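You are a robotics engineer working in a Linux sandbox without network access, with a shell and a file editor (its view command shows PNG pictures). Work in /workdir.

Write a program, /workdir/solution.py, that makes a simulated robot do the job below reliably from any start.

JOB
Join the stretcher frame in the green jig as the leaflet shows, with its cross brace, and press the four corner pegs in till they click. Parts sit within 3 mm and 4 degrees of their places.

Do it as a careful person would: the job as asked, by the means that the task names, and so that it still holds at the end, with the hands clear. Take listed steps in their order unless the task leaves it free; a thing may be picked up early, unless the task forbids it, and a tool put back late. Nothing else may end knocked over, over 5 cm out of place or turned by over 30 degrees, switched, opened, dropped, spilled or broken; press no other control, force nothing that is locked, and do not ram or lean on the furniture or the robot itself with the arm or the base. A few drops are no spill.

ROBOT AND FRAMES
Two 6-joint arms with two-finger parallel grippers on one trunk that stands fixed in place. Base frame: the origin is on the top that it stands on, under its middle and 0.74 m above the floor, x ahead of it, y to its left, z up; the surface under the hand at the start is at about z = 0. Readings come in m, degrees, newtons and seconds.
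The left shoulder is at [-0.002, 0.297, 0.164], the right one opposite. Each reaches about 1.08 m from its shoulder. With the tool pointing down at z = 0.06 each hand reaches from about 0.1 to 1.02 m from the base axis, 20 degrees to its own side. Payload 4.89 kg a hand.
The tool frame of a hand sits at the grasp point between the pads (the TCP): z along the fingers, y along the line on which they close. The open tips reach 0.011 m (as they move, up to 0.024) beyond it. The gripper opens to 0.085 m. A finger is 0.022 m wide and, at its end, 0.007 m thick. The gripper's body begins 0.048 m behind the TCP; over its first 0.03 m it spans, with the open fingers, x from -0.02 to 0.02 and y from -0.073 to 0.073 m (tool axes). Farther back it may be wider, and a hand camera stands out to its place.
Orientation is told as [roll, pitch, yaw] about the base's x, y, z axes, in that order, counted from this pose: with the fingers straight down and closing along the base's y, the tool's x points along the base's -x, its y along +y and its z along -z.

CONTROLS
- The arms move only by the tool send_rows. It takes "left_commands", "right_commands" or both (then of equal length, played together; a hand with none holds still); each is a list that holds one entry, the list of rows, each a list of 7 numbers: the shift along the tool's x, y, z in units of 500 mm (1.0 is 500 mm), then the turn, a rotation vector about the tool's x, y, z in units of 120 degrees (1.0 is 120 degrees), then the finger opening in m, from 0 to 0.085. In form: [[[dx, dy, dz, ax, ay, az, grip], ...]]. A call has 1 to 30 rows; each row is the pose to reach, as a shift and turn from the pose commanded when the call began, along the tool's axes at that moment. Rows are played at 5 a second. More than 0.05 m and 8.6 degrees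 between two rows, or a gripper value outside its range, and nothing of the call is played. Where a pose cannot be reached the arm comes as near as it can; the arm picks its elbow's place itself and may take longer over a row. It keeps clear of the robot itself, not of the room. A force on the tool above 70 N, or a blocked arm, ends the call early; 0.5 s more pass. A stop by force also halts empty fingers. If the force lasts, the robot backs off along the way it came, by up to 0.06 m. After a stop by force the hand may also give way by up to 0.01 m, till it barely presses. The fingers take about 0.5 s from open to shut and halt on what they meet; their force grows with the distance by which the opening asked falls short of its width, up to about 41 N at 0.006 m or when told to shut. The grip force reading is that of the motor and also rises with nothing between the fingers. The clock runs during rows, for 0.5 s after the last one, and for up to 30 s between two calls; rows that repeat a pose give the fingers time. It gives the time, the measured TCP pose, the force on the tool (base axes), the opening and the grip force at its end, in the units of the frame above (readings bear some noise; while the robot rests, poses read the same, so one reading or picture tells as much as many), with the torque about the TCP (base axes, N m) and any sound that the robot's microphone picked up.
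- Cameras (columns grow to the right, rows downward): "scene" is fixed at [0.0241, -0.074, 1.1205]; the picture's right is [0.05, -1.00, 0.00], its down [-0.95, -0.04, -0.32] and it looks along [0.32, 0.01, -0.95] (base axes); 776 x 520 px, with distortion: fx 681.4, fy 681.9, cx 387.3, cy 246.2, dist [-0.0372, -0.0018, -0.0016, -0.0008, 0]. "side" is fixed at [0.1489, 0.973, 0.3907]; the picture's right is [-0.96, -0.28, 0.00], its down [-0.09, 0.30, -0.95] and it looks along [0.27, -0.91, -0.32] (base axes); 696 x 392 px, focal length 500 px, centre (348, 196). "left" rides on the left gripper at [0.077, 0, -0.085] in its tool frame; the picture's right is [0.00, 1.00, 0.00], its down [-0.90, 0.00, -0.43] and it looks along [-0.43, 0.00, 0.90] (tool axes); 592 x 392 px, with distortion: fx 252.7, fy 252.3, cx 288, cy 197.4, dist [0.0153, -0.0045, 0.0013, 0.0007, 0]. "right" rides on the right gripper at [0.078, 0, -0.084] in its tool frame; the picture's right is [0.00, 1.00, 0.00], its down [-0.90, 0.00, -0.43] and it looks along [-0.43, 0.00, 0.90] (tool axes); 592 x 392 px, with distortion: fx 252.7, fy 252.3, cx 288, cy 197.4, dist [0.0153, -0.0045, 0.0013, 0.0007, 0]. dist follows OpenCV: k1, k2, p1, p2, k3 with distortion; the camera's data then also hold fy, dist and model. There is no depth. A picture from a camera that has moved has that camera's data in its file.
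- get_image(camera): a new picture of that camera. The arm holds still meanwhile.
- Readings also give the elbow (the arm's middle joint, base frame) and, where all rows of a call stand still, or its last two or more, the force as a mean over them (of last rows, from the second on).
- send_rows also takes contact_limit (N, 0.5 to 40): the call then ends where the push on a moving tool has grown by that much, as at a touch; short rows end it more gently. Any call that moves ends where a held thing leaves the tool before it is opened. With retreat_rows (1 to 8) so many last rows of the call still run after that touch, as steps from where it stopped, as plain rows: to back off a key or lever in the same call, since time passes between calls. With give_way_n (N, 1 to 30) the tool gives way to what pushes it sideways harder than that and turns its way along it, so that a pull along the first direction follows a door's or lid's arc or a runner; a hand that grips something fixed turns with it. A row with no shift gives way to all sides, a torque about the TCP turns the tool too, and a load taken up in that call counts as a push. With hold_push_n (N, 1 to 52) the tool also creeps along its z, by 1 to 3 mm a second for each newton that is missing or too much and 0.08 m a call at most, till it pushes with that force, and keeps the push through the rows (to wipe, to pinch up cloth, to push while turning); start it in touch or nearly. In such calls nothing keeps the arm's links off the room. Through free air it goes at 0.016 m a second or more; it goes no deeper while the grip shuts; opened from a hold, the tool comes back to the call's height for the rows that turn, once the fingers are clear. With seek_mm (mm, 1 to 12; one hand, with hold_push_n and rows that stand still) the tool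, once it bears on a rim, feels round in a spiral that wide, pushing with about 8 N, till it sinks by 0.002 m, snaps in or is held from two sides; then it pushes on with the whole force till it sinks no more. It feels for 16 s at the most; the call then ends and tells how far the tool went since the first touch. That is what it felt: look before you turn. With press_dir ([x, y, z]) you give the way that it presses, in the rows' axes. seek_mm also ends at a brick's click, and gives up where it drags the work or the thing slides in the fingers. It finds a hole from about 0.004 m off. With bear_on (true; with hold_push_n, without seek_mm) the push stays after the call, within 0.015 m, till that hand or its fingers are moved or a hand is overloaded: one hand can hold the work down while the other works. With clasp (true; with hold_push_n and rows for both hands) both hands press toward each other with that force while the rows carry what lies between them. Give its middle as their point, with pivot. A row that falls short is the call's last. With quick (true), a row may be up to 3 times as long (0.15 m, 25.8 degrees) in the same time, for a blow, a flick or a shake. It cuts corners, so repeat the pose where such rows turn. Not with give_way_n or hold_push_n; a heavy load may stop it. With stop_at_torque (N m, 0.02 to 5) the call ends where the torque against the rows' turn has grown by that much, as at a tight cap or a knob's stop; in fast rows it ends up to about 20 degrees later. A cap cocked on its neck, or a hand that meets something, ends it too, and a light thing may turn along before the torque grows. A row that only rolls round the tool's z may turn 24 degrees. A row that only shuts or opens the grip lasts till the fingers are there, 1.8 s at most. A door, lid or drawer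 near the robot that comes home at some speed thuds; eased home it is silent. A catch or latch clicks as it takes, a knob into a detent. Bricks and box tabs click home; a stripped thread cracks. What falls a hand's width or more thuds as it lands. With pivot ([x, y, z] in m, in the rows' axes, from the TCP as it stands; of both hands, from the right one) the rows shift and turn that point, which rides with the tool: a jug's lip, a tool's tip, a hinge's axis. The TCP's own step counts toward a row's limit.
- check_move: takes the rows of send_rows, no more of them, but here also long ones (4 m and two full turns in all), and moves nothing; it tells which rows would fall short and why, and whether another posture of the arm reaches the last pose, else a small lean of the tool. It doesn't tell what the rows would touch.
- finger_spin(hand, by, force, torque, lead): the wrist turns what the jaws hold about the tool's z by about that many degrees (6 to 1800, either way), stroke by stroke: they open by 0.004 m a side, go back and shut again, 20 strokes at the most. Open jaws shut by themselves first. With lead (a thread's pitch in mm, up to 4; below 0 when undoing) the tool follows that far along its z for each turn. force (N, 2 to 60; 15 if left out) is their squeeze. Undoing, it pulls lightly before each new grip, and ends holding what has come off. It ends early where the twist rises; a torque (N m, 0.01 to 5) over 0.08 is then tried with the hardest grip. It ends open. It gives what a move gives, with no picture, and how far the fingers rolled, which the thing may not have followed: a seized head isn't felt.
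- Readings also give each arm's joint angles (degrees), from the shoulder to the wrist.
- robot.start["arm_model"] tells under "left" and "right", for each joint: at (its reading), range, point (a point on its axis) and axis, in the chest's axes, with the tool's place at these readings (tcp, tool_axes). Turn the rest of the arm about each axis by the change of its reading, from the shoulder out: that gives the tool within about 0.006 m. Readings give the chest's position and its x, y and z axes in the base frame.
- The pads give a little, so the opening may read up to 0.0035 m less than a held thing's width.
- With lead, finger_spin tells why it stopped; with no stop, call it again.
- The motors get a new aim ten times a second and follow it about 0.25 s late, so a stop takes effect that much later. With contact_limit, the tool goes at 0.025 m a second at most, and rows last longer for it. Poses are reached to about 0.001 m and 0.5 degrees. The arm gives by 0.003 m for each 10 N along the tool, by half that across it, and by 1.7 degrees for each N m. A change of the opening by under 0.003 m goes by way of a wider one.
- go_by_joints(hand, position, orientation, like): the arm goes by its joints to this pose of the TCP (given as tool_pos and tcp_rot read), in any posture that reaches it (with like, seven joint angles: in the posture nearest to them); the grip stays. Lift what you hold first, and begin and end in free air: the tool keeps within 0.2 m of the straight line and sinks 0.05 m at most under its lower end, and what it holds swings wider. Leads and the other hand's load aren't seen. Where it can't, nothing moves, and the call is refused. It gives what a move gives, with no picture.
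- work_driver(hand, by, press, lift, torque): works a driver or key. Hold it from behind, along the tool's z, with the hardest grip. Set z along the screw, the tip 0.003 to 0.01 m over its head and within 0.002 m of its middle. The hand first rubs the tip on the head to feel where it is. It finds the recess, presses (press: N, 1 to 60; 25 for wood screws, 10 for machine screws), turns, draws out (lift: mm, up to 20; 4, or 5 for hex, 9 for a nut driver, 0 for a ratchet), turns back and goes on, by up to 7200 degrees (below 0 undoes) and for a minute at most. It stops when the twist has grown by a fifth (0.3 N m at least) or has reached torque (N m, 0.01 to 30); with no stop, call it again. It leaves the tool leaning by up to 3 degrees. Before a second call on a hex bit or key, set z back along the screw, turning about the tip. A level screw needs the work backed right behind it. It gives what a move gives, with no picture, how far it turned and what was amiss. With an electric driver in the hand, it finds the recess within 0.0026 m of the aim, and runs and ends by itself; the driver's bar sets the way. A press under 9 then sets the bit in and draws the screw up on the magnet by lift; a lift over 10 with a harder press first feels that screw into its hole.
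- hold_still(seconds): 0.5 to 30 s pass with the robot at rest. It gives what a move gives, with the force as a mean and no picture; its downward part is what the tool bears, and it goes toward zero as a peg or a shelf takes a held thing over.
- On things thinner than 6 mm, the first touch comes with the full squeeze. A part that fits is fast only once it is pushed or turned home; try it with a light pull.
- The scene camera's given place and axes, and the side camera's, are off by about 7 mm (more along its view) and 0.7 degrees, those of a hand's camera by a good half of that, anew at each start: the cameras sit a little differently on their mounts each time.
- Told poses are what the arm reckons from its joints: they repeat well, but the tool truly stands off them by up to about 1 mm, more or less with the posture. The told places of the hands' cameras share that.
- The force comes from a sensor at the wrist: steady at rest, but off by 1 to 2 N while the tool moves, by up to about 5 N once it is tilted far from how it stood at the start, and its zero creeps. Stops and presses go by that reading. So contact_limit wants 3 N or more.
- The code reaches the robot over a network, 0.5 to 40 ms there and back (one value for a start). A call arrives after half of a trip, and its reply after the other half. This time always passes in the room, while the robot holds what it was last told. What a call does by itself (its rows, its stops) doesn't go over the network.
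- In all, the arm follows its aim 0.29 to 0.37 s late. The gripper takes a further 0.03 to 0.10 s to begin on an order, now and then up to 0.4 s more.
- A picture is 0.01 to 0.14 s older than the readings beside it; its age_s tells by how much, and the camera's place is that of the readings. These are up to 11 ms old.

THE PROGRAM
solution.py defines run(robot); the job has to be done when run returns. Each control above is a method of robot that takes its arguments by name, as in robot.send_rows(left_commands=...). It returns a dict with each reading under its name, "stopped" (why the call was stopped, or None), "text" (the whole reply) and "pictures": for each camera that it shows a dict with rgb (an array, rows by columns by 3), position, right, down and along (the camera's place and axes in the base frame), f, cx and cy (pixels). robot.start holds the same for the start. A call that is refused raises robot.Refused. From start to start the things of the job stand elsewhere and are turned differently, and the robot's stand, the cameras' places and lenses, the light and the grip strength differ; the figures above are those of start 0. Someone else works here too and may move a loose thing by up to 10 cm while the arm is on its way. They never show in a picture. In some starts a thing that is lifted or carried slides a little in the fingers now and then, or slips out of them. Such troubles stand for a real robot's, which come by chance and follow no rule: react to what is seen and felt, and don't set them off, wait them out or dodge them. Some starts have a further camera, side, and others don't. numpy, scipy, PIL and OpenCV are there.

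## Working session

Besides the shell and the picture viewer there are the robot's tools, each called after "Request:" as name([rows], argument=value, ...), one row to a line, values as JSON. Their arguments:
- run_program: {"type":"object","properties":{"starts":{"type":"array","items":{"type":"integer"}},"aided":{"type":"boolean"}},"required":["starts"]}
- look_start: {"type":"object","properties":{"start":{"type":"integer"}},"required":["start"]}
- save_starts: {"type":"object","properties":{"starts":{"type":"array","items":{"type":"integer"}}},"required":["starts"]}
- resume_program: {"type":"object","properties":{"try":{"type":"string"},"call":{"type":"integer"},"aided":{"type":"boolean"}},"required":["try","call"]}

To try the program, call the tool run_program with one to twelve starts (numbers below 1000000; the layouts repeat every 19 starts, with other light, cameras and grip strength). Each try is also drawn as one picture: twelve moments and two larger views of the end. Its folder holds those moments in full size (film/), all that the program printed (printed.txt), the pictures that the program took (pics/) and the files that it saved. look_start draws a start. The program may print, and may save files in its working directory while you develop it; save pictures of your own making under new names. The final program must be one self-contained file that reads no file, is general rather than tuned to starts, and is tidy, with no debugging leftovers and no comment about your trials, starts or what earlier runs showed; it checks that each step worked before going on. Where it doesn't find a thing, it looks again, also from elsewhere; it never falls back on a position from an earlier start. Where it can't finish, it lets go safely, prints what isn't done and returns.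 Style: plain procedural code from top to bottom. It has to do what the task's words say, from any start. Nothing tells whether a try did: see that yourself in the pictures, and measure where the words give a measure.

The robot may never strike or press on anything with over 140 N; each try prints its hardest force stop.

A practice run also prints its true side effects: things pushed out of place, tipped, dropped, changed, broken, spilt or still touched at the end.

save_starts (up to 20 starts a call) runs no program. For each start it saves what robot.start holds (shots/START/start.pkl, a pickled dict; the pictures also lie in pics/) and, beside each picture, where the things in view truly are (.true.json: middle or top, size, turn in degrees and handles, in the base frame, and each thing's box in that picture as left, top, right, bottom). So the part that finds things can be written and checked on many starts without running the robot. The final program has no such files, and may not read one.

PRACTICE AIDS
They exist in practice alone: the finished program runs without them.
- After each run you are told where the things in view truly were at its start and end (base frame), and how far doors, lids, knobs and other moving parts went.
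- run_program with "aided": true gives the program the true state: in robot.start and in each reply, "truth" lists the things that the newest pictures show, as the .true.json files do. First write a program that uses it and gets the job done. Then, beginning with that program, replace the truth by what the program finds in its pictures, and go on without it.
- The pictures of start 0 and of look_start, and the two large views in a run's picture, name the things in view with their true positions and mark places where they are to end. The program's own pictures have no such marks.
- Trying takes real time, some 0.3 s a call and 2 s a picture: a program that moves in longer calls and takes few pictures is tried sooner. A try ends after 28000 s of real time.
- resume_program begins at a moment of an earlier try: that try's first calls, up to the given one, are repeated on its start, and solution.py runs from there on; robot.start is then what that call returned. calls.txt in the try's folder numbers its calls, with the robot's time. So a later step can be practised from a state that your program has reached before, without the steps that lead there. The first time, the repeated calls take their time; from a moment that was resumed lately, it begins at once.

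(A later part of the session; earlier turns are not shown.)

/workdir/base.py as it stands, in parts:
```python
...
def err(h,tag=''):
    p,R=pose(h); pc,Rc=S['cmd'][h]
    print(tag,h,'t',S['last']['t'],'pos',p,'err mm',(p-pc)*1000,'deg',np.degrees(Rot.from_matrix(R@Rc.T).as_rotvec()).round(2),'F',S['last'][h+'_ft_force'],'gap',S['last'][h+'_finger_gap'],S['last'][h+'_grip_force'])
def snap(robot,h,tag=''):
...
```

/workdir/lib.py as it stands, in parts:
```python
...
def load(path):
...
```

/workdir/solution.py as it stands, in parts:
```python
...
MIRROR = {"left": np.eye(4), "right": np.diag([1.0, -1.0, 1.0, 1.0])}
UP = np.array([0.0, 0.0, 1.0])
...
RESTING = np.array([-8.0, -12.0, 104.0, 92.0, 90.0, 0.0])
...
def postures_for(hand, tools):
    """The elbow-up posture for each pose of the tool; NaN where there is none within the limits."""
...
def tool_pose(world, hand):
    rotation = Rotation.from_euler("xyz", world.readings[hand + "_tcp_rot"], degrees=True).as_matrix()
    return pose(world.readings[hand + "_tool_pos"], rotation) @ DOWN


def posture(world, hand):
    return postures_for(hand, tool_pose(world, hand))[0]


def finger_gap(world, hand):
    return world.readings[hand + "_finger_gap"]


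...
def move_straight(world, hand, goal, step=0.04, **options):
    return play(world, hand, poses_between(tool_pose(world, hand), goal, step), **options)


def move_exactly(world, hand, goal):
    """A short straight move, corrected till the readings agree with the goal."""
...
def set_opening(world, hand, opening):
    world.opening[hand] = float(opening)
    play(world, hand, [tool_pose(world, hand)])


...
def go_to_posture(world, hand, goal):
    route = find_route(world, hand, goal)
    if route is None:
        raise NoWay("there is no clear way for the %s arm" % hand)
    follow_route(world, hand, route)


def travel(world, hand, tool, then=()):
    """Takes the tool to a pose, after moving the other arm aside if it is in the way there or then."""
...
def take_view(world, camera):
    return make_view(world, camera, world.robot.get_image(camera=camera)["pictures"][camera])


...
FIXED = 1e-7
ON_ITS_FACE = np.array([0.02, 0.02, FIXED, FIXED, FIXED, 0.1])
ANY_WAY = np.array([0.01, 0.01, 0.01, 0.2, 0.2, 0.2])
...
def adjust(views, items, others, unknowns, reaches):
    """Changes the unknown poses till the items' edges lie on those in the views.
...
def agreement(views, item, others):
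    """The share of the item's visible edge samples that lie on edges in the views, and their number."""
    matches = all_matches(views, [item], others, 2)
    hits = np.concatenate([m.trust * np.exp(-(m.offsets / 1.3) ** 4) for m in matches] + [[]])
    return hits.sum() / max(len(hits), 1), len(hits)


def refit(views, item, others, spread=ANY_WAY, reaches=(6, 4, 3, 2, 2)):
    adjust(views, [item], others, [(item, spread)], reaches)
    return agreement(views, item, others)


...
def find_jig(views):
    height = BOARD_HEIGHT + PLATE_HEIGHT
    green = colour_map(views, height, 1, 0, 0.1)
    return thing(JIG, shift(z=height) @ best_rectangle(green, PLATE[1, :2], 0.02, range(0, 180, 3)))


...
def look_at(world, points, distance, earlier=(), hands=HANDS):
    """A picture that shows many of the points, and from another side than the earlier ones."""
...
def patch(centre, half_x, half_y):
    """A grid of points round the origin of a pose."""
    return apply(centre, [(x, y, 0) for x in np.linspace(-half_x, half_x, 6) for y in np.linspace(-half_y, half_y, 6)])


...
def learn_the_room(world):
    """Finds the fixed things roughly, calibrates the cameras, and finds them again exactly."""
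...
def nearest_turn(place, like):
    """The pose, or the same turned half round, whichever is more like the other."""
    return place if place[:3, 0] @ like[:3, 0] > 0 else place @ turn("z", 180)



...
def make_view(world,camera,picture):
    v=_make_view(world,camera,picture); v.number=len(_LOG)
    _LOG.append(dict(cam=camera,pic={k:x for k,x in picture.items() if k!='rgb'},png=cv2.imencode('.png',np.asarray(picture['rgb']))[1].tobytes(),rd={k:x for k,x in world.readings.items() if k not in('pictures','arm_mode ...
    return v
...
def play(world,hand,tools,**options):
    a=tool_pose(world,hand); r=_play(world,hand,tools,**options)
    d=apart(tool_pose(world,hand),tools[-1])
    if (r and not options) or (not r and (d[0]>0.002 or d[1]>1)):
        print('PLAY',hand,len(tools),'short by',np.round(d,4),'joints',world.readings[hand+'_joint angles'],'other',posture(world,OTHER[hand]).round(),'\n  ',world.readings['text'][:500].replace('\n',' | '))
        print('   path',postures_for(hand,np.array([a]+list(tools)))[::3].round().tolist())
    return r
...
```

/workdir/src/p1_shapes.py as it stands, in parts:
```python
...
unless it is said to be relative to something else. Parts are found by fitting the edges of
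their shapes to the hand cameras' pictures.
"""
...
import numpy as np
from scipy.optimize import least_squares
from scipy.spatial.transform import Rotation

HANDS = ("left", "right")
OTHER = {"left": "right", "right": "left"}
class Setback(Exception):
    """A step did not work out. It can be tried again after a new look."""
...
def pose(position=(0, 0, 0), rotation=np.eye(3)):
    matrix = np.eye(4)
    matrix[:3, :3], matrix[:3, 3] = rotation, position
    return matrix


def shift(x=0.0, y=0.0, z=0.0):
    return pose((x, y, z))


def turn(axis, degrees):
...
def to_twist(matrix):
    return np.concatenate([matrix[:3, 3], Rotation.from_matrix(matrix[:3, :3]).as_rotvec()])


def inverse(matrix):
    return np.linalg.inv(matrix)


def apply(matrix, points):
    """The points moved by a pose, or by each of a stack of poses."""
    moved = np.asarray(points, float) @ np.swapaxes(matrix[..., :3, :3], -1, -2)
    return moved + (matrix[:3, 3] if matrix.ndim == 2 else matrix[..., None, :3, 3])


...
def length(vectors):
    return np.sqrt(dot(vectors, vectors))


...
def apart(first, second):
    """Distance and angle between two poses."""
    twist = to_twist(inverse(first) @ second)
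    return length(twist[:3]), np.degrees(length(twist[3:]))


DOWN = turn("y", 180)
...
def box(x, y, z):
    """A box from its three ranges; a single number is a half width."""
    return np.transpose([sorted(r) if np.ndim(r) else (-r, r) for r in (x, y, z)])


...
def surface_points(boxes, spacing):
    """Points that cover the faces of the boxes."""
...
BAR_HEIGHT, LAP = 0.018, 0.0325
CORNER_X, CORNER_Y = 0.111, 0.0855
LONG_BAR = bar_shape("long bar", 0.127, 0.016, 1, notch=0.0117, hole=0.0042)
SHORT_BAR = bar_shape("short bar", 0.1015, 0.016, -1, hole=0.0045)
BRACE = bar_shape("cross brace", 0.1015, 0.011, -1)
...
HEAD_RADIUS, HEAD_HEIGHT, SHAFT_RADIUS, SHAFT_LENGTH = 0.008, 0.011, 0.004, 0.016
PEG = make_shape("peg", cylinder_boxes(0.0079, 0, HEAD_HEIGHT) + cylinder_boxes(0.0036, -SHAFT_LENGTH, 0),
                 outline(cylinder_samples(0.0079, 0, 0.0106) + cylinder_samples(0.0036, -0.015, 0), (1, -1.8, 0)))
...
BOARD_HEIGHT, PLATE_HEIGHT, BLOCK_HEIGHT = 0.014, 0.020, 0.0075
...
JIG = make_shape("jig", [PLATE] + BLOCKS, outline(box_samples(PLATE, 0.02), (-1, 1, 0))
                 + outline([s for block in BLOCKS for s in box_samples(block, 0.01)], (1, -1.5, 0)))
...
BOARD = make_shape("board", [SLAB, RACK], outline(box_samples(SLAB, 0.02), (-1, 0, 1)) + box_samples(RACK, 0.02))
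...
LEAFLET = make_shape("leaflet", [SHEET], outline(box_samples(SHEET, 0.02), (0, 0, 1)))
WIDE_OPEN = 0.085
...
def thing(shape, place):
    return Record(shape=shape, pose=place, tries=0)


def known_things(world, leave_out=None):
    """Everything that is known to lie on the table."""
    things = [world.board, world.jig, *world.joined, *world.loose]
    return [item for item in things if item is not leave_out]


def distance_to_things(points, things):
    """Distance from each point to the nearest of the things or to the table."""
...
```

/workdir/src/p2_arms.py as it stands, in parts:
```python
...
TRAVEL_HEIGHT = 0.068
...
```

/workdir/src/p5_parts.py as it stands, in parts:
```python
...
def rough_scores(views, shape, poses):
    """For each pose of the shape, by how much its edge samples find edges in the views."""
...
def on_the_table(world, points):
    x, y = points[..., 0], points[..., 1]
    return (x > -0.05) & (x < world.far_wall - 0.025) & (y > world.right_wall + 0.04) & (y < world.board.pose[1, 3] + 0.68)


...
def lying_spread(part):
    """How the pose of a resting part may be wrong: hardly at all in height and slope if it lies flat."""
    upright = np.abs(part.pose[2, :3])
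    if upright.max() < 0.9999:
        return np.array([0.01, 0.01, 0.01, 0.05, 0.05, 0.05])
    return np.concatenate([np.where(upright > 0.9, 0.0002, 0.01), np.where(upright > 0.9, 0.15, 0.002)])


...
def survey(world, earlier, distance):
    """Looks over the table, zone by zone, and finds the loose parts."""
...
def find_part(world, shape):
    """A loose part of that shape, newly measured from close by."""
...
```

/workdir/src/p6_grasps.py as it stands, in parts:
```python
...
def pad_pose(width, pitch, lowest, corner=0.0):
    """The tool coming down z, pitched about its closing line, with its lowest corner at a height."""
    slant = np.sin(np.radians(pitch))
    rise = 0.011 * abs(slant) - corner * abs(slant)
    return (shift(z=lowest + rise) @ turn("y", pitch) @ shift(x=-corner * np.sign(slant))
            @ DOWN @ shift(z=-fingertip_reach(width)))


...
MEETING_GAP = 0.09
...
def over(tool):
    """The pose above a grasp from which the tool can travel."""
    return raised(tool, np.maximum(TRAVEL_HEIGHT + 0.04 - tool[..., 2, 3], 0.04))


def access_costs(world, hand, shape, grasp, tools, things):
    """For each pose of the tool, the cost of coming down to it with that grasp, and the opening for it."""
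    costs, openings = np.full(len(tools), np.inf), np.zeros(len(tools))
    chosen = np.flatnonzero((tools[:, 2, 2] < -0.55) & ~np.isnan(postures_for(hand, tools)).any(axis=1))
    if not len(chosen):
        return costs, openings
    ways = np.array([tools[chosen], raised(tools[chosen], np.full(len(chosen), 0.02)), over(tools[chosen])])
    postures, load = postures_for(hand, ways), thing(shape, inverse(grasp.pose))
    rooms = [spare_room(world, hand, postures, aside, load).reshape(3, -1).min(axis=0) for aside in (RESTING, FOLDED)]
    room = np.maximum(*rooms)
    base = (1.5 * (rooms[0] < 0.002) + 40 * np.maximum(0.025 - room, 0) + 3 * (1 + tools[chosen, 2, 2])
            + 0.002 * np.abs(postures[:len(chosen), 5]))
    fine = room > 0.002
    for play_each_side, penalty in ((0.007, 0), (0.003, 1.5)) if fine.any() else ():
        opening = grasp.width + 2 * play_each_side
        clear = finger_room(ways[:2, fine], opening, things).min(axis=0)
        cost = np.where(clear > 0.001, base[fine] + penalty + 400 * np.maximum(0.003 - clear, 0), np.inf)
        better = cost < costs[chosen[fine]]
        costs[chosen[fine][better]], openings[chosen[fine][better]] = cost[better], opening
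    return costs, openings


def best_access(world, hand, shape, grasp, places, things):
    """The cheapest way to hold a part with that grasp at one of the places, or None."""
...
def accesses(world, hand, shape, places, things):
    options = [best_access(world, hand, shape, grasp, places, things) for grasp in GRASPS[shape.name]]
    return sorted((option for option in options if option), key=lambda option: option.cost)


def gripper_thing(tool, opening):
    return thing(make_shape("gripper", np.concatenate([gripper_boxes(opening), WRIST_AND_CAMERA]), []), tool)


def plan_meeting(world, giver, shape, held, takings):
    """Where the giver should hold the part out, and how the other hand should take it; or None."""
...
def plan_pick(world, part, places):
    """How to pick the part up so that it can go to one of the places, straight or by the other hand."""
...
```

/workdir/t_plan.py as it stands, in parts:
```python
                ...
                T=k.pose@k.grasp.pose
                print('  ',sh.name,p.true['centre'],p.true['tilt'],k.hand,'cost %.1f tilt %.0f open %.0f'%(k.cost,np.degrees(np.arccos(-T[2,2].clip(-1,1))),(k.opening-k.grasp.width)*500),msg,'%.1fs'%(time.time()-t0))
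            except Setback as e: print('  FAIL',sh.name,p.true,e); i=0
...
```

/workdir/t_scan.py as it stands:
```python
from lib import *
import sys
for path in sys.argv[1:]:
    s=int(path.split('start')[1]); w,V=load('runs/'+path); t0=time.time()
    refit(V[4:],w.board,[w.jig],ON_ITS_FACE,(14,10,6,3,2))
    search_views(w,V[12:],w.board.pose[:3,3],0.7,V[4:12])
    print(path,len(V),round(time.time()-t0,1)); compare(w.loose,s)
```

View /workdir/start0/pics/000_scene.png

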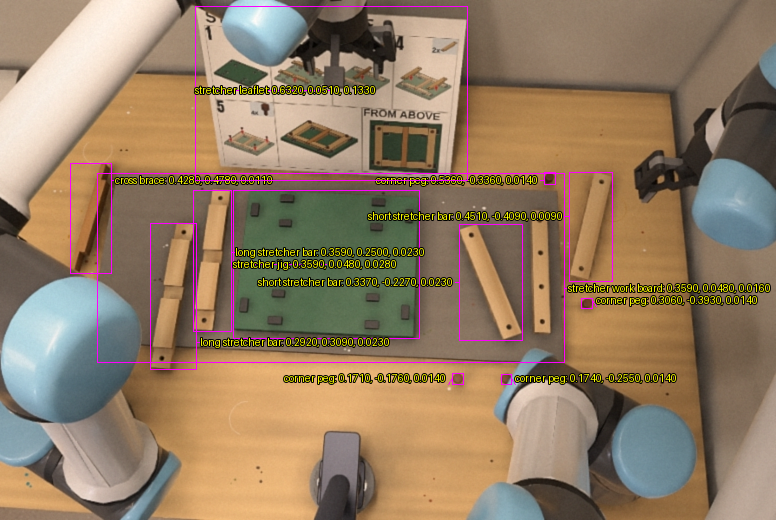

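```bash
cd /workdir; cat > src/p7_handling.py <<'EOF'
# ---------------------------------------------------------------- picking up, passing on, putting down
# The pose of a held part is relative to the tool.

TOUCH = 5.0
PADS = shift(z=0.017)
SLIDES = np.array([shift(x / 1000, 0, z / 1000) @ PADS @ turn("y", angle) @ inverse(PADS)
                   for x, z, angle in product(range(-30, 31, 3), range(-6, 13, 3), range(-30, 31, 3))])
BAR_IN_HAND = np.array([0.004, 0.0003, 0.003, 0.003, 0.05, 0.003])
PEG_IN_HAND = np.array([0.003, 0.0003, 0.0007, 0.003, 0.02, 0.003])


def is_gripping(world, hand, width):
    return -0.004 < finger_gap(world, hand) - width < 0.003


def grip(world, hand, part, width):
    """Shuts the fingers on the part, or opens them again if it is not between them."""
    opening = world.opening[hand]
    set_opening(world, hand, max(width - 0.008, 0))
    if not is_gripping(world, hand, width):
        dbg("grip gap", finger_gap(world, hand), width)
        set_opening(world, hand, opening)
        raise Setback("the fingers did not get the %s" % part.shape.name)
    world.held[hand] = Record(shape=part.shape, pose=inverse(tool_pose(world, hand)) @ part.pose, width=width,
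                              tries=part.tries, failures=0)


def let_go(world, hand, opening):
    """Opens the fingers, and returns the part with the pose in which it was left."""
    held, world.held[hand] = world.held[hand], None
    part = thing(held.shape, tool_pose(world, hand) @ held.pose)
    part.tries, world.last_seen[part.shape.name] = held.tries, part.pose[:3, 3]
    set_opening(world, hand, opening)
    return part


def grasp_of(held):
    return Record(pose=inverse(held.pose), width=held.width, cost=0.0)


def squared(place):
    """A held part's pose, centred between the pads and flat against them."""
    axis = place[:3, np.abs(place[1, :3]).argmax()]
    rotation = Rotation.from_rotvec(np.cross(axis * np.sign(axis[1]), (0, 1, 0))).as_matrix()
    return pose(place[:3, 3] * (1, 0, 1), rotation @ place[:3, :3])


def measure_held(world, hand):
    """Finds how the part sits between the fingers, where it may have slid. Returns the picture."""
    held, view = world.held[hand], take_view(world, hand)
    slid = SLIDES @ squared(held.pose)
    guesses = [squared(held.pose), *slid[np.argsort(-rough_scores([view], held.shape, view.pose @ slid))[:3]]]
    fits = []
    for guess, head_start in zip(guesses, (0.08, 0, 0, 0)):
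        part, pads = thing(held.shape, view.pose @ guess), Record(pose=view.pose @ PADS)
        adjust([view], [part], [], [([pads, part], PEG_IN_HAND if held.shape is PEG else BAR_IN_HAND)], (6, 4, 3, 2, 2))
        share, count = agreement([view], part, [])
        fits.append((share * count / (count + 4) + head_start, inverse(view.pose) @ part.pose))
    share, place = max(fits, key=lambda fit: fit[0])
    dbg("held", view.number, np.round([f[0] for f in fits], 2), count, tw(place @ inverse(held.pose), PADS))
    if share < 0.5:
        raise Setback("the %s cannot be made out between the fingers" % held.shape.name)
    held.pose = place
    return view


def move_freely(world, hand, goal):
    """A slow straight move on which nothing should be touched."""
    if move_straight(world, hand, goal, step=0.02, contact_limit=TOUCH):
        raise Setback("the %s hand was stopped: %s" % (hand, world.readings["stopped"]))


def rise(world, hand):
    """Draws the tool up to where it can travel."""
    if move_straight(world, hand, over(tool_pose(world, hand)), step=0.015):
        raise Setback("the %s hand was stopped: %s" % (hand, world.readings["stopped"]))


def pick_up(world, part, places):
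    pick = plan_pick(world, part, places)
    hand, grasp = pick.hand, inverse(part.pose) @ pick.pose @ pick.grasp.pose
    dbg("pick", part.shape.name, part.pose[:3, 3], part.pose[2, :3].round(2), "fit %.2f" % part.fit, hand, "cost %.1f" % pick.cost, pick.opening)
    world.opening[hand] = pick.opening
    travel(world, hand, over(part.pose @ grasp), [part.pose @ grasp])
    before = part.pose  # dbg(
    share, count = refit([take_view(world, hand)], part, known_things(world, part), lying_spread(part) * 0.1, (4, 3, 2))
    dbg("hover %.2f" % share, count, tw(inverse(before) @ part.pose))
    if share < 0.45 and count > 12:
        raise Setback("the %s is no longer where it was" % part.shape.name)
    move_exactly(world, hand, over(part.pose @ grasp))
    move_freely(world, hand, part.pose @ grasp)
    grip(world, hand, part, pick.grasp.width)
    world.loose = [other for other in world.loose if other is not part]
    rise(world, hand)


def hand_over(world, giver, meeting):
    """The other hand takes the part with a grasp in which it can be joined."""
    taker, held, back = OTHER[giver], world.held[giver], shift(z=-MEETING_GAP)
    giving = meeting.pose @ inverse(held.pose)
    dbg("meet", meeting.pose[:3, 3], postures_for(giver, giving).round(), postures_for(taker, meeting.pose @ meeting.taken).round())
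    travel(world, giver, giving @ back, [giving])
    world.opening[taker] = meeting.width + 0.014
    go_to_posture(world, taker, postures_for(taker, meeting.pose @ meeting.taken @ back)[0])
    try:
        move_freely(world, giver, giving)
        measure_held(world, giver)
        part = thing(held.shape, tool_pose(world, giver) @ held.pose)
        part.tries, fingers = held.tries, gripper_thing(tool_pose(world, giver), held.width)
        for gap in (0.03, 0.0):
            before = part.pose  # dbg(
            share, count = refit([take_view(world, taker)], part, [fingers], ANY_WAY * 0.12, (6, 4, 3, 2))
            dbg("taker sees %.2f" % share, count, tw(inverse(before) @ part.pose))
            if share < 0.35 and count > 20:
                raise Setback("the other hand does not see the %s" % part.shape.name)
            move_freely(world, taker, part.pose @ meeting.taken @ shift(z=-gap))
        grip(world, taker, part, meeting.width)
        dbg("forces", world.readings["left_ft_force"], world.readings["right_ft_force"])
        let_go(world, giver, held.width + 0.012)
    finally:
        for hand in sorted(HANDS, key=lambda hand: world.held[hand] is not None):
            move_straight(world, hand, tool_pose(world, hand) @ back, step=0.015)
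    go_to_posture(world, giver, RESTING)


def free_places(world, shape, stance):
    """Poses in which the shape would rest, turned like the stance, with room round it."""
    corners = apply(stance, shape.surface)
    footprint = surface_points([box(*(np.abs(corners[:, :2]).max(axis=0) + 0.012), 0)], 0.016)
    spots = np.array([world.board.pose @ shift(x, y, z) @ turn("z", angle) for x, y, z, angle in
                      product(np.arange(-0.1, 0.21, 0.05), np.arange(-0.5, 0.56, 0.05), (0, -BOARD_HEIGHT), range(0, 360, 45))])
    points = apply(spots, footprint)
    free = (on_the_table(world, points) & (np.abs(distance_to_things(points, known_things(world))) < 0.002)
            & (distance_to_things(points + 0.012 * UP, known_things(world)) > 0.011)).all(axis=1)
    spots = spots[free][np.argsort(length(spots[free][:, :3, 3] - world.jig.pose[:3, 3]), kind="stable")[:60]]
    return spots @ shift(z=-corners[:, 2].min()) @ stance


def put_down(world, hand):
    """Lays the held part on a free spot, the right way up if the grasp allows."""
    held = world.held[hand]
    as_held = pose(rotation=(DOWN @ held.pose)[:3, :3])
    for stance in [turn("x", roll) for roll in (0, 90, 180, 270)] + [as_held]:
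        places = free_places(world, held.shape, stance)[::3 if held.shape is PEG else 1]
        access = len(places) and best_access(world, hand, held.shape, grasp_of(held), places, known_things(world))
        if access:
            tool = access.pose @ access.grasp.pose
            dbg("put down at", access.pose[:3, 3], access.pose[2, :3])
            travel(world, hand, over(tool), [tool])
            move_straight(world, hand, shift(z=-0.003) @ tool, step=0.02, contact_limit=3)
            world.loose.append(let_go(world, hand, access.opening))
            return rise(world, hand)
    raise Setback("there is no place to put the %s down" % held.shape.name)


def recover(world):
    """After a setback: notes what has left the fingers and brings the hands up."""
    world.readings = world.robot.hold_still(seconds=1.0)
    for hand in HANDS:
        if world.held[hand] and not is_gripping(world, hand, world.held[hand].width):
            print("The %s has left the fingers." % let_go(world, hand, finger_gap(world, hand) + 0.012).shape.name)
        if tool_pose(world, hand)[2, 3] < TRAVEL_HEIGHT + 0.035:
            move_straight(world, hand, over(tool_pose(world, hand)), step=0.015)


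EOF
cat > src/p8_frame.py <<'EOF'
# ---------------------------------------------------------------- joining the frame

HOVER = 0.022
SEATS = {LONG_BAR.name: [shift(0, y * (CORNER_Y + 0.0001), BAR_HEIGHT / 2) for y in (-1, 1)],
         BRACE.name: [shift(0, 0, BAR_HEIGHT / 2) @ turn("z", 90)],
         SHORT_BAR.name: [shift(x * CORNER_X, 0, BAR_HEIGHT / 2) @ turn("z", 90) for x in (-1, 1)],
         PEG.name: [shift(x * CORNER_X, y * CORNER_Y, BAR_HEIGHT) for x, y in product((-1, 1), repeat=2)]}
JOINTS = {LONG_BAR.name: (-CORNER_X - 0.0002, 0, CORNER_X + 0.0002), SHORT_BAR.name: (-CORNER_Y, CORNER_Y)}
FRAME_FROM_CLOSE = np.array([0.004, 0.004, 0.0006, 0.003, 0.003, 0.02])
IN_ITS_SEAT = np.array([0.0006, 0.0006, FIXED, FIXED, FIXED, 0.005])
BAR_NUDGES = ((0, 0), (0.7, 0), (-0.7, 0), (0, 0.7), (0, -0.7), (1, 1), (-1, -1), (1, -1), (-1, 1))
PEG_NUDGES = ((0, 0), (1.2, 0), (-1.2, 0), (0, 1), (0, -1), (2.4, 0), (-2.4, 0))


def free_seats(world, shape):
    """The seats for that shape, relative to the jig, in which no part sits yet."""
    return [seat for seat in SEATS[shape.name] if not any(part.seat is seat for part in world.joined)]


def next_shape(world):
    return next((shape for shape, _ in PART_COUNTS if free_seats(world, shape)), None)


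def landing(frame, shape, seat):
    """The seat's pose, moved to suit the bars that are there. The frame is the jig and the joined parts."""
    if shape is LONG_BAR:
        return frame[0].pose @ seat
    back = inverse(frame[0].pose @ seat)
    joints = np.array([apply(back @ bar.pose, (x, 0, 0)) for bar in frame for x in JOINTS.get(bar.shape.name, ())])
    ends = [joints[length(joints[:, :2] - (x, 0)) < 0.01].mean(axis=0)
            for x in ((0,) if shape is PEG else (-CORNER_Y, CORNER_Y))]
    skew = np.degrees((ends[-1][1] - ends[0][1]) / (2 * CORNER_Y))
    return frame[0].pose @ seat @ shift(*np.mean(ends, axis=0)[:2]) @ turn("z", skew)


def follow_the_jig(world, views):
    """Brings the pose of the jig, with all that is in it, up to date."""
    frame = [world.jig, *world.joined]
    adjust(views, frame, frame + world.loose, [(frame, ON_ITS_FACE * 0.3)], (6, 4, 3, 2))
    if agreement(views, world.jig, frame + world.loose)[0] < 0.4:
        views = [*views, take_view(world, "scene")]
        moved = nearest_turn(find_jig(views).pose, world.jig.pose) @ inverse(world.jig.pose)
        for item in frame:
            item.pose = moved @ item.pose
        adjust(views, frame, frame, [(frame, ON_ITS_FACE)], (14, 9, 6, 4, 3, 2))


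def aim(world, hand, seat, spin):
    """Hovers over the seat till part and frame line up in one picture. Returns the tool's pose for the seat."""
    held = world.held[hand]
    for _ in range(4):
        view = measure_held(world, hand)
        frame = [thing(item.shape, item.pose) for item in (world.jig, *world.joined)]
        others = [*frame, *world.loose, thing(held.shape, view.pose @ held.pose)]
        adjust([view], frame, others, [(frame, FRAME_FROM_CLOSE)], (6, 4, 3, 2))
        dbg("frame", tw(inverse(world.jig.pose) @ frame[0].pose), np.round([agreement([view], item, others) for item in frame], 2).tolist())
        matches = np.array([agreement([view], item, others) for item in frame])
        if matches[:, 0] @ matches[:, 1] < 0.4 * matches[:, 1].sum() or apart(frame[0].pose, world.jig.pose)[0] > 0.003:
            follow_the_jig(world, [view])
            raise Setback("the jig is not where it was")
        if held.shape is PEG:
            adjust([view], frame[1:], others, [([bar], IN_ITS_SEAT) for bar in frame if bar.shape is SHORT_BAR], (3, 2))
        tool = landing(frame, held.shape, seat) @ spin @ inverse(held.pose)
        distance, angle = apart(view.pose, shift(z=HOVER) @ tool)
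        dbg("correction", tw(inverse(view.pose) @ shift(z=HOVER) @ tool))
        if distance > 0.003 or angle > 1.5:
            costs, _ = access_costs(world, hand, held.shape, grasp_of(held), tool[None], known_things(world))
            if np.isinf(costs[0]):
                raise Setback("the %s has slid in the fingers" % held.shape.name)
        move_exactly(world, hand, shift(z=HOVER) @ tool)
        if distance < 0.003 and angle < 1.5:
            return tool
    raise Setback("the %s does not line up" % held.shape.name)


def lower(world, hand, tool, force):
    """Lowers the tool to the pose, or till it meets that force. Returns how far above the pose it ends."""
    move_straight(world, hand, shift(z=-0.002) @ tool, step=0.003, contact_limit=force)
    dbg("lowered", ((tool_pose(world, hand) - tool)[:3, 3] * 1000).round(1), world.readings[hand + "_ft_force"], world.readings[hand + "_moment"], world.readings["stopped"], world.readings.get("heard"))
    if world.held[hand] and not is_gripping(world, hand, world.held[hand].width):
        raise Setback("the %s has slipped" % world.held[hand].shape.name)
    return tool_pose(world, hand)[2, 3] - tool[2, 3]


def set_in(world, hand, seat, spin):
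    """Lowers the held part into its seat, trying a little to each side where it meets a rim."""
    is_peg = world.held[hand].shape is PEG
    for ahead, aside in PEG_NUDGES if is_peg else BAR_NUDGES:
        tool = aim(world, hand, seat, spin)
        tool = pose((ahead * np.cross(UP, tool[:3, 1]) + aside * tool[:3, 1]) / 1000) @ tool
        move_exactly(world, hand, shift(z=HOVER - 0.003) @ tool)
        if lower(world, hand, tool, 8 if is_peg else TOUCH) < (0.0105 if is_peg else 0.002):
            return tool
        move_straight(world, hand, shift(z=HOVER) @ tool, step=0.01)
    raise Setback("the %s does not go into its seat" % world.held[hand].shape.name)


def press_peg(world, peg):
    """Presses on the peg's head with closed fingers till it clicks or is felt to be home."""
    presses = [Record(pose=pad_pose(0.0, pitch, HEAD_HEIGHT), width=0.0, cost=abs(pitch) / 10) for pitch in (0, -12, 12)]
    options = [best_access(world, hand, PEG, press, [peg.pose], known_things(world, peg)) for hand in HANDS for press in presses]
    if not any(options):
        raise Setback("no hand can press the peg")
    access = min(filter(None, options), key=lambda option: option.cost
                 + 3 * length(tool_pose(world, option.hand)[:3, 3] - peg.pose[:3, 3])
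                 + apart(tool_pose(world, option.hand), option.pose @ option.grasp.pose)[1] / 60)
    hand, tool = access.hand, access.pose @ access.grasp.pose
    world.opening[hand] = 0.0
    travel(world, hand, over(tool), [tool])
    move_exactly(world, hand, shift(z=0.016) @ tool)
    for force in (14, 20, 28):
        world.heard = ""
        height = lower(world, hand, shift(z=-0.006) @ tool, force) - 0.006
        peg.clicked = peg.clicked or "snap" in world.heard
        if peg.clicked or (height < 0 and force > 14):
            break
        move_straight(world, hand, shift(z=height + 0.008) @ tool)
    rise(world, hand)
    return peg.clicked or height < 0


def join_held(world, hand, seat, access):
    held, world.heard = world.held[hand], ""
    spin, tool = inverse(world.jig.pose @ seat) @ access.pose, access.pose @ access.grasp.pose
    dbg("place", hand, seat[:3, 3], "cost %.1f" % access.cost, access.opening, postures_for(hand, tool).round())
    travel(world, hand, over(tool), [tool])
    move_freely(world, hand, shift(z=HOVER) @ tool)
    tool = set_in(world, hand, seat, spin)
    part = let_go(world, hand, access.opening)
    part.pose = landing([world.jig, *world.joined], held.shape, seat) @ spin
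    part.seat, part.clicked = seat, "snap" in world.heard
    world.joined.append(part)
    rise(world, hand)
    if part.shape is PEG:
        press_peg(world, part)


def check_frame(world):
    """Measures the joined parts from two sides. One that is not in its seat counts as loose again."""
    views = []
    for _ in range(2):
        views.append(look_at(world, patch(world.jig.pose, 0.125, 0.1), 0.19, views))
    follow_the_jig(world, views)
    frame = [world.jig, *world.joined]
    adjust(views, frame, frame + world.loose, [([view], POSE_SPREAD * 2) for view in views], (3, 2))
    for part in world.joined[::-1]:
        trial, others = thing(part.shape, part.pose), known_things(world, part)
        share, count = refit(views, trial, others, ANY_WAY * 0.2, (6, 4, 3, 2))
        seat = world.jig.pose @ part.seat
        distance, tilt = length(trial.pose[:3, 3] - seat[:3, 3]), np.degrees(length(trial.pose[:2, 2]))
        skew = 0 if part.shape is PEG else apart(nearest_turn(trial.pose, seat), seat)[1]
        dbg("check", views[0].number, part.shape.name, "%.2f" % share, count, tw(inverse(seat) @ nearest_turn(trial.pose, seat)))
        if share < 0.45 or distance > 0.0025 or skew > 2 or tilt > 4:
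            world.joined, part.pose = [other for other in world.joined if other is not part], trial.pose
            world.loose.append(part)
            print("A %s is not in its seat." % part.shape.name)
        elif part.shape is not PEG:
            refit(views, part, others, IN_ITS_SEAT * (3, 3, 1, 1, 1, 3), (3, 2))


def take_next_step(world, shape):
    """Picks up a part of that shape, or brings the one that is held nearer to being joined."""
    seats = free_seats(world, shape)
    places = [world.jig.pose @ seat for seat in seats]
    hand = next((hand for hand in HANDS if world.held[hand]), None)
    if hand is None:
        return pick_up(world, find_part(world, shape), places)
    held = world.held[hand]
    held.failures += 1
    if held.shape is not shape or held.failures > 3:
        return put_down(world, hand)
    measure_held(world, hand)
    access = best_access(world, hand, shape, grasp_of(held), places, known_things(world))
    if access:
        join_held(world, hand, seats[access.place], access)
        return check_frame(world)
    takings = accesses(world, OTHER[hand], shape, places, known_things(world))
    meeting = plan_meeting(world, hand, shape, grasp_of(held), takings)
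    if meeting:
        hand_over(world, hand, meeting)
    else:
        put_down(world, hand)


def run(robot):
    world = Record(robot=robot, readings=robot.start, opening=dict.fromkeys(HANDS, WIDE_OPEN), held=dict.fromkeys(HANDS),
                   heard="", mounts={}, joined=[], loose=[], last_seen={})
    if not restore(world):  # dbg(
        survey(world, learn_the_room(world), 0.3)
    for _ in range(70):
        checkpoint(world)  # dbg(
        if next_shape(world) is None:
            break
        try:
            take_next_step(world, next_shape(world))
        except (Setback, robot.Refused) as trouble:
            print("Setback: %s." % trouble)
            recover(world)
    for hand in HANDS:
        go_to_posture(world, hand, RESTING)
    print("done", next_shape(world) is None)
EOF
cat > dbg_common.py <<'EOF'


# ======== development only
import pickle as _pk, time as _tm, base64 as _b64, traceback as _tb
np.set_printoptions(precision=4,suppress=True,linewidth=200)
_LOG=[]; _CK=[]; _W=[None]; _T0=_tm.process_time()
_SH={s.name:s for s in (LONG_BAR,SHORT_BAR,BRACE,PEG,JIG,BOARD,LEAFLET)}
def dbg(*a): print('   [%.0f]'%(_W[0].readings['t'] if _W[0] else 0),*a)
def tw(m,at=np.eye(4)):
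    t=to_twist(inverse(at)@m@at); return 'mm %s deg %s'%((t[:3]*1000).round(1),np.degrees(t[3:]).round(1))
def _dump(x):
    if x is None: return None
    d=dict(vars(x)); d['shape']=x.shape.name
    if 'seat' in d: d['seat']=[k for k,s in enumerate(SEATS[x.shape.name]) if s is x.seat][0]
    return d
def _undump(d):
    if d is None: return None
    x=Record(**d); x.shape=_SH[d['shape']]
    if 'seat' in d: x.seat=SEATS[d['shape']][d['seat']]
    return x
def _state(w):
    d={k:v for k,v in vars(w).items() if k not in('robot','readings','held','mounts','joined','loose','jig','board','leaflet')}
    d.update(held={h:_dump(x) for h,x in w.held.items()},mounts={k:m.pose for k,m in w.mounts.items()},joined=[_dump(x) for x in w.joined],loose=[_dump(x) for x in w.loose])
    d.update({k:_dump(getattr(w,k,None)) for k in('jig','board','leaflet')})
    return _pk.loads(_pk.dumps(d))
def _unstate(w,d):
    vars(w).update(_pk.loads(_pk.dumps(d)))
    w.held={h:_undump(x) for h,x in d['held'].items()}; w.mounts={k:Record(pose=p) for k,p in d['mounts'].items()}
    w.joined=[_undump(x) for x in d['joined']]; w.loose=[_undump(x) for x in d['loose']]
    for k in('jig','board','leaflet'): setattr(w,k,_undump(d[k]))
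def _rd(w): return {k:x for k,x in w.readings.items() if k not in('pictures','arm_model','text')}
def restore(world):
    _W[0]=world
    if _RESUME: _unstate(world,_pk.loads(_b64.b64decode(_RESUME)))
    return bool(_RESUME)
def checkpoint(world):
    _CK.append(dict(t=world.readings['t'],state=_state(world),rd=_rd(world)))
    print('== checkpoint',len(_CK)-1,'t',world.readings['t'],'cpu %.0f'%(_tm.process_time()-_T0),'pics',len(_LOG),'joined',len(world.joined),'loose',len(world.loose),{h:x.shape.name for h,x in world.held.items() if x})
_make_view=make_view
def make_view(world,camera,picture):
    v=_make_view(world,camera,picture); v.number=len(_LOG)
    _LOG.append(dict(cam=camera,pic={k:x for k,x in picture.items() if k!='rgb'},png=cv2.imencode('.png',np.asarray(picture['rgb']))[1].tobytes(),rd=_rd(world),state=_state(world)))
    return v
_play=play
def play(world,hand,tools,**options):
    a=tool_pose(world,hand)
    try: r=_play(world,hand,tools,**options)
    except Setback:
        print('PLAY-SHORT',world.readings['text'][:700].replace('\n',' | ')); raise
    d=apart(tool_pose(world,hand),tools[-1])
    if (r and not options) or (not r and (d[0]>0.004 or d[1]>1)):
        print('PLAY',hand,len(tools),'short by',np.round(d,4),'joints',world.readings[hand+'_joint angles'],'other',posture(world,OTHER[hand]).round(),'\n  ',world.readings['text'][:500].replace('\n',' | '))
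    if world.readings.get('heard') and 'snap' not in str(world.readings.get('heard')): dbg('HEARD',world.readings['heard'])
    return r
_agrees=robot_agrees
def robot_agrees(world,hand,tools):
    r=_agrees(world,hand,tools)
    if not r: dbg('ROBOT DISAGREES',hand,postures_for(hand,np.array([tools[0],tools[-1]])).round().tolist(),posture(world,OTHER[hand]).round())
    return r
_run=run
def run(robot):
    try: _run(robot)
    finally:
        _pk.dump((_LOG,_CK),open('log2.pkl','wb')); print('cpu',_tm.process_time()-_T0,'pics',len(_LOG))
_RESUME=None
EOF
cat > build.py <<'EOF'
"""build.py [final | RUNDIR checkpoint]"""
import sys,glob,pickle,base64,re
src=''.join(open(f).read() for f in sorted(glob.glob('/workdir/src/p*.py')))
if sys.argv[1:]==['final']:
    out=[]; dedent=None
    for l in src.split('\n'):
        if dedent is not None:
            out.append(l[4:]); dedent=None; continue
        if 'dbg(' in l:
            if l.strip().startswith('if not restore'): dedent=1
            continue
        out.append(l)
    src='\n'.join(out).rstrip()+'\n'
else:
    src+=open('/workdir/dbg_common.py').read()
    if len(sys.argv)>2:
        ck=pickle.load(open('/workdir/runs/%s/log2.pkl'%sys.argv[1],'rb'))[1][int(sys.argv[2])]
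        src+='_RESUME=%r\n'%base64.b64encode(pickle.dumps(ck['state']))
        print('t',ck['t'])
        for l in open('/workdir/runs/%s/calls.txt'%sys.argv[1]):
            if any(abs(float(x)-ck['t'])<0.06 for x in re.findall(r'\d+\.\d+',l)[:2]): print(l.rstrip()[:150])
open('/workdir/solution.py','w').write(src); compile(src,'s','exec'); print(len(src.split('\n')),'lines')
EOF
python - <<'EOF'
import re
p='/workdir/src/p6_grasps.py'; s=open(p).read()
s=s.replace("""            + 0.002 * np.abs(postures[:len(chosen), 5]))""","""            + 0.002 * np.abs(postures[:len(chosen), 5]) + 3 * np.maximum(-MIRROR[hand][1, 1] * tools[chosen, 1, 3], 0))""")
open(p,'w').write(s)
p='/workdir/src/p1_shapes.py'; s=open(p).read()
s=s.replace("from scipy.optimize import least_squares\n","")
open(p,'w').write(s)
EOF
grep -n least_squares src/*; head -5 runs/008_start3/calls.txt; python build.py; python t_scan.py 007_start0 007_start2 006_start12 2>&1 | tail -35
```

```text
1 4.3 s send_rows
2 4.3 s get_image
3 9.2 s send_rows
4 13.4 s send_rows
5 17.2 s send_rows
1808 lines
007_start0 24 8.6
       short bar [ 0.337 -0.227  0.023] err [-0.3  0.4  0. ] tilt 0 0 fit 0.87
       short bar [ 0.451 -0.409  0.009] err [-0.   0.4  0. ] tilt 0 0 fit 0.81
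       long bar [0.359 0.25  0.023] err [-0.3  0.3  0. ] tilt 0 0 fit 0.95
       cross brace [0.427 0.479 0.011] err [-0.6  0.6  0. ] tilt 90 90 fit 0.89
       long bar [0.292 0.309 0.023] err [-0.5  0.2  0. ] tilt 0 0 fit 0.86
       peg [ 0.171 -0.175  0.014] err [-0.4  0.6 -0.5] tilt 0 0 fit 0.98
       peg [ 0.306 -0.393  0.014] err [-0.  -0.1 -0.5] tilt 0 0 fit 0.95
       peg [ 0.174 -0.255  0.014] err [-0.1  0.3 -0.5] tilt 0 0 fit 0.98
       peg [ 0.536 -0.336  0.014] err [ 0.1 -0.  -0.5] tilt 0 0 fit 0.94
007_start2 24 8.3
       short bar [ 0.358 -0.154  0.023] err [-1.  -0.1  0. ] tilt 0 0 fit 0.76
       long bar [0.357 0.318 0.023] err [-1.6 -0.2  0. ] tilt 0 0 fit 0.82
       long bar [0.358 0.25  0.023] err [-1.4  0.1  0. ] tilt 0 0 fit 0.93
       cross brace [0.282 0.415 0.023] err [-1.3  1.   0. ] tilt 0 0 fit 0.79
       short bar [ 0.503 -0.325  0.023] err [-0.4  1.   0. ] tilt 0 0 fit 0.88
   BAD peg [ 0.224 -0.389  0.014] err [ 3.4 -1.1 -0.5] tilt 0 0 fit 0.86
       peg [ 0.177 -0.015  0.014] err [ 0.1 -0.2 -0.5] tilt 0 0 fit 0.87
       peg [ 0.209 -0.117  0.028] err [ 0.6 -0.5 -0.5] tilt 0 0 fit 0.69
       peg [ 0.344 -0.364  0.014] err [-0.4  0.2 -0.5] tilt 180 180 fit 0.66
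006_start12 24 7.3
       long bar [0.359 0.218 0.023] err [0.2 0.1 0. ] tilt 0 0 fit 0.93
       long bar [0.359 0.15  0.023] err [0.1 0.3 0. ] tilt 0 0 fit 0.98
       cross brace [0.323 0.311 0.023] err [0.1 0.2 0. ] tilt 0 0 fit 0.89
       short bar [ 0.285 -0.286  0.023] err [-0.2 -0.1  0. ] tilt 0 0 fit 0.91
       short bar [ 0.519 -0.472  0.015] err [ 0.8 -0.2 -0.7] tilt 41 41 fit 0.83
       peg [ 0.276 -0.355  0.028] err [ 0.2 -0.2 -0.5] tilt 0 0 fit 0.91
       peg [ 0.144 -0.128  0.014] err [-0.3 -0.  -0.5] tilt 180 180 fit 0.97
       peg [ 0.406 -0.371  0.028] err [ 0.2  0.1 -0.5] tilt 0 0 fit 0.96
       peg [ 0.327 -0.475  0.014] err [ 0.3  0.2 -0.5] tilt 0 0 fit 0.93
```

Request:
run_program(starts=[0])

```text
start 0: the program crashed; ended at 187 s after 300 calls; force stops 0; side effects: none; picture: runs/009_start0/film.png
truly, at the start (base frame, m): stretcher jig middle [0.359, 0.048, 0.028], turned -90.0 degrees; long stretcher bar middle [0.359, 0.25, 0.023], turned 0.0 degrees; short stretcher bar middle [0.337, -0.227, 0.023], turned -158.0 degrees; long stretcher bar middle [0.292, 0.309, 0.023], turned 178.0 degrees; short stretcher bar middle [0.451, -0.409, 0.009], turned 165.0 degrees; cross brace middle [0.428, 0.478, 0.011], turned -6.0 degrees; corner peg middle [0.536, -0.336, 0.014], turned -52.0 degrees; corner peg middle [0.174, -0.255, 0.014], turned -154.0 degrees; corner peg middle [0.171, -0.176, 0.014], turned -147.0 degrees; corner peg middle [0.306, -0.393, 0.014], turned -133.0 degrees; stretcher leaflet middle [0.632, 0.051, 0.133], turned -91.0 degrees; stretcher work board middle [0.359, 0.048, 0.016], turned -90.0 degrees
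truly, at the end (base frame, m): stretcher jig middle [0.359, 0.048, 0.028], turned -90.0 degrees; long stretcher bar middle [0.359, 0.25, 0.023], turned 0.0 degrees; short stretcher bar middle [0.337, -0.227, 0.023], turned -158.0 degrees; long stretcher bar middle [0.292, 0.309, 0.023], turned 178.0 degrees; short stretcher bar middle [0.451, -0.409, 0.009], turned 165.0 degrees; cross brace middle [0.428, 0.478, 0.011], turned -6.0 degrees; corner peg middle [0.536, -0.336, 0.014], turned -52.0 degrees; corner peg middle [0.174, -0.255, 0.014], turned -154.0 degrees; corner peg middle [0.171, -0.176, 0.014], turned -147.0 degrees; corner peg middle [0.306, -0.393, 0.014], turned -133.0 degrees; stretcher work board middle [0.359, 0.048, 0.016], turned -90.0 degrees; stretcher leaflet middle [0.632, 0.051, 0.133], turned -91.0 degrees
.0, -157.0], [-8.0, -12.0, 104.0, 92.0, 90.0, 0.0]] [14.  8. 82. 74. 65. -2.]
   [178] ROBOT DISAGREES left [[53.0, 22.0, 77.0, 76.0, 107.0, -157.0], [-8.0, -12.0, 104.0, 92.0, 90.0, 0.0]] [14.  8. 82. 74. 65. -2.]
   [178] ROBOT DISAGREES left [[53.0, 22.0, 77.0, 76.0, 107.0, -157.0], [-8.0, -12.0, 104.0, 92.0, 90.0, 0.0]] [14.  8. 82. 74. 65. -2.]
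   [178] ROBOT DISAGREES left [[53.0, 22.0, 77.0, 76.0, 107.0, -157.0], [-8.0, -12.0, 104.0, 92.0, 90.0, 0.0]] [14.  8. 82. 74. 65. -2.]
   [178] ROBOT DISAGREES left [[53.0, 22.0, 77.0, 76.0, 107.0, -157.0], [-8.0, -12.0, 104.0, 92.0, 90.0, 0.0]] [14.  8. 82. 74. 65. -2.]
   [178] ROBOT DISAGREES left [[53.0, 22.0, 77.0, 76.0, 107.0, -157.0], [-8.0, -12.0, 104.0, 92.0, 90.0, 0.0]] [14.  8. 82. 74. 65. -2.]
   [178] ROBOT DISAGREES left [[53.0, 22.0, 77.0, 76.0, 107.0, -157.0], [-8.0, -12.0, 104.0, 92.0, 90.0, 0.0]] [14.  8. 82. 74. 65. -2.]
   [178] ROBOT DISAGREES left [[53.0, 22.0, 77.0, 76.0, 107.0, -157.0], [-8.0, -12.0, 104.0, 92.0, 90.0, 0.0]] [14.  8. 82. 74. 65. -2.]
   [178] ROBOT DISAGREES left [[53.0, 22.0, 77.0, 76.0, 107.0, -157.0], [-8.0, -12.0, 104.0, 92.0, 90.0, 0.0]] [14.  8. 82. 74. 65. -2.]
   [178] ROBOT DISAGREES left [[53.0, 22.0, 77.0, 76.0, 107.0, -157.0], [-8.0, -12.0, 104.0, 92.0, 90.0, 0.0]] [14.  8. 82. 74. 65. -2.]
   [178] ROBOT DISAGREES left [[53.0, 22.0, 77.0, 76.0, 107.0, -157.0], [-8.0, -12.0, 104.0, 92.0, 90.0, 0.0]] [14.  8. 82. 74. 65. -2.]
cpu 14.155501952 pics 9
Traceback (most recent call last):
  File "solution.py", line 1804, in run
    try: _run(robot)
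         ~~~~^^^^^^^
  File "solution.py", line 1730, in run
    survey(world, learn_the_room(world), 0.3)
                  ~~~~~~~~~~~~~~^^^^^^^
  File "solution.py", line 880, in learn_the_room
    views = calibrate(world, "left") + calibrate(world, "right")
                                       ~~~~~~~~~^^^^^^^^^^^^^^^^
  File "solution.py", line 864, in calibrate
    views.append(look_at(world, patch(world.jig.pose, 0.14, 0.115), distance, views, [hand]))
                 ~~~~~~~^^^^^^^^^^^^^^^^^^^^^^^^^^^^^^^^^^^^^^^^^^^^^^^^^^^^^^^^^^^^^^^^^^^^
  File "solution.py", line 852, in look_at
    raise Setback("no camera gets a view of that place")
<run_path>.Setback: no camera gets a view of that place
```

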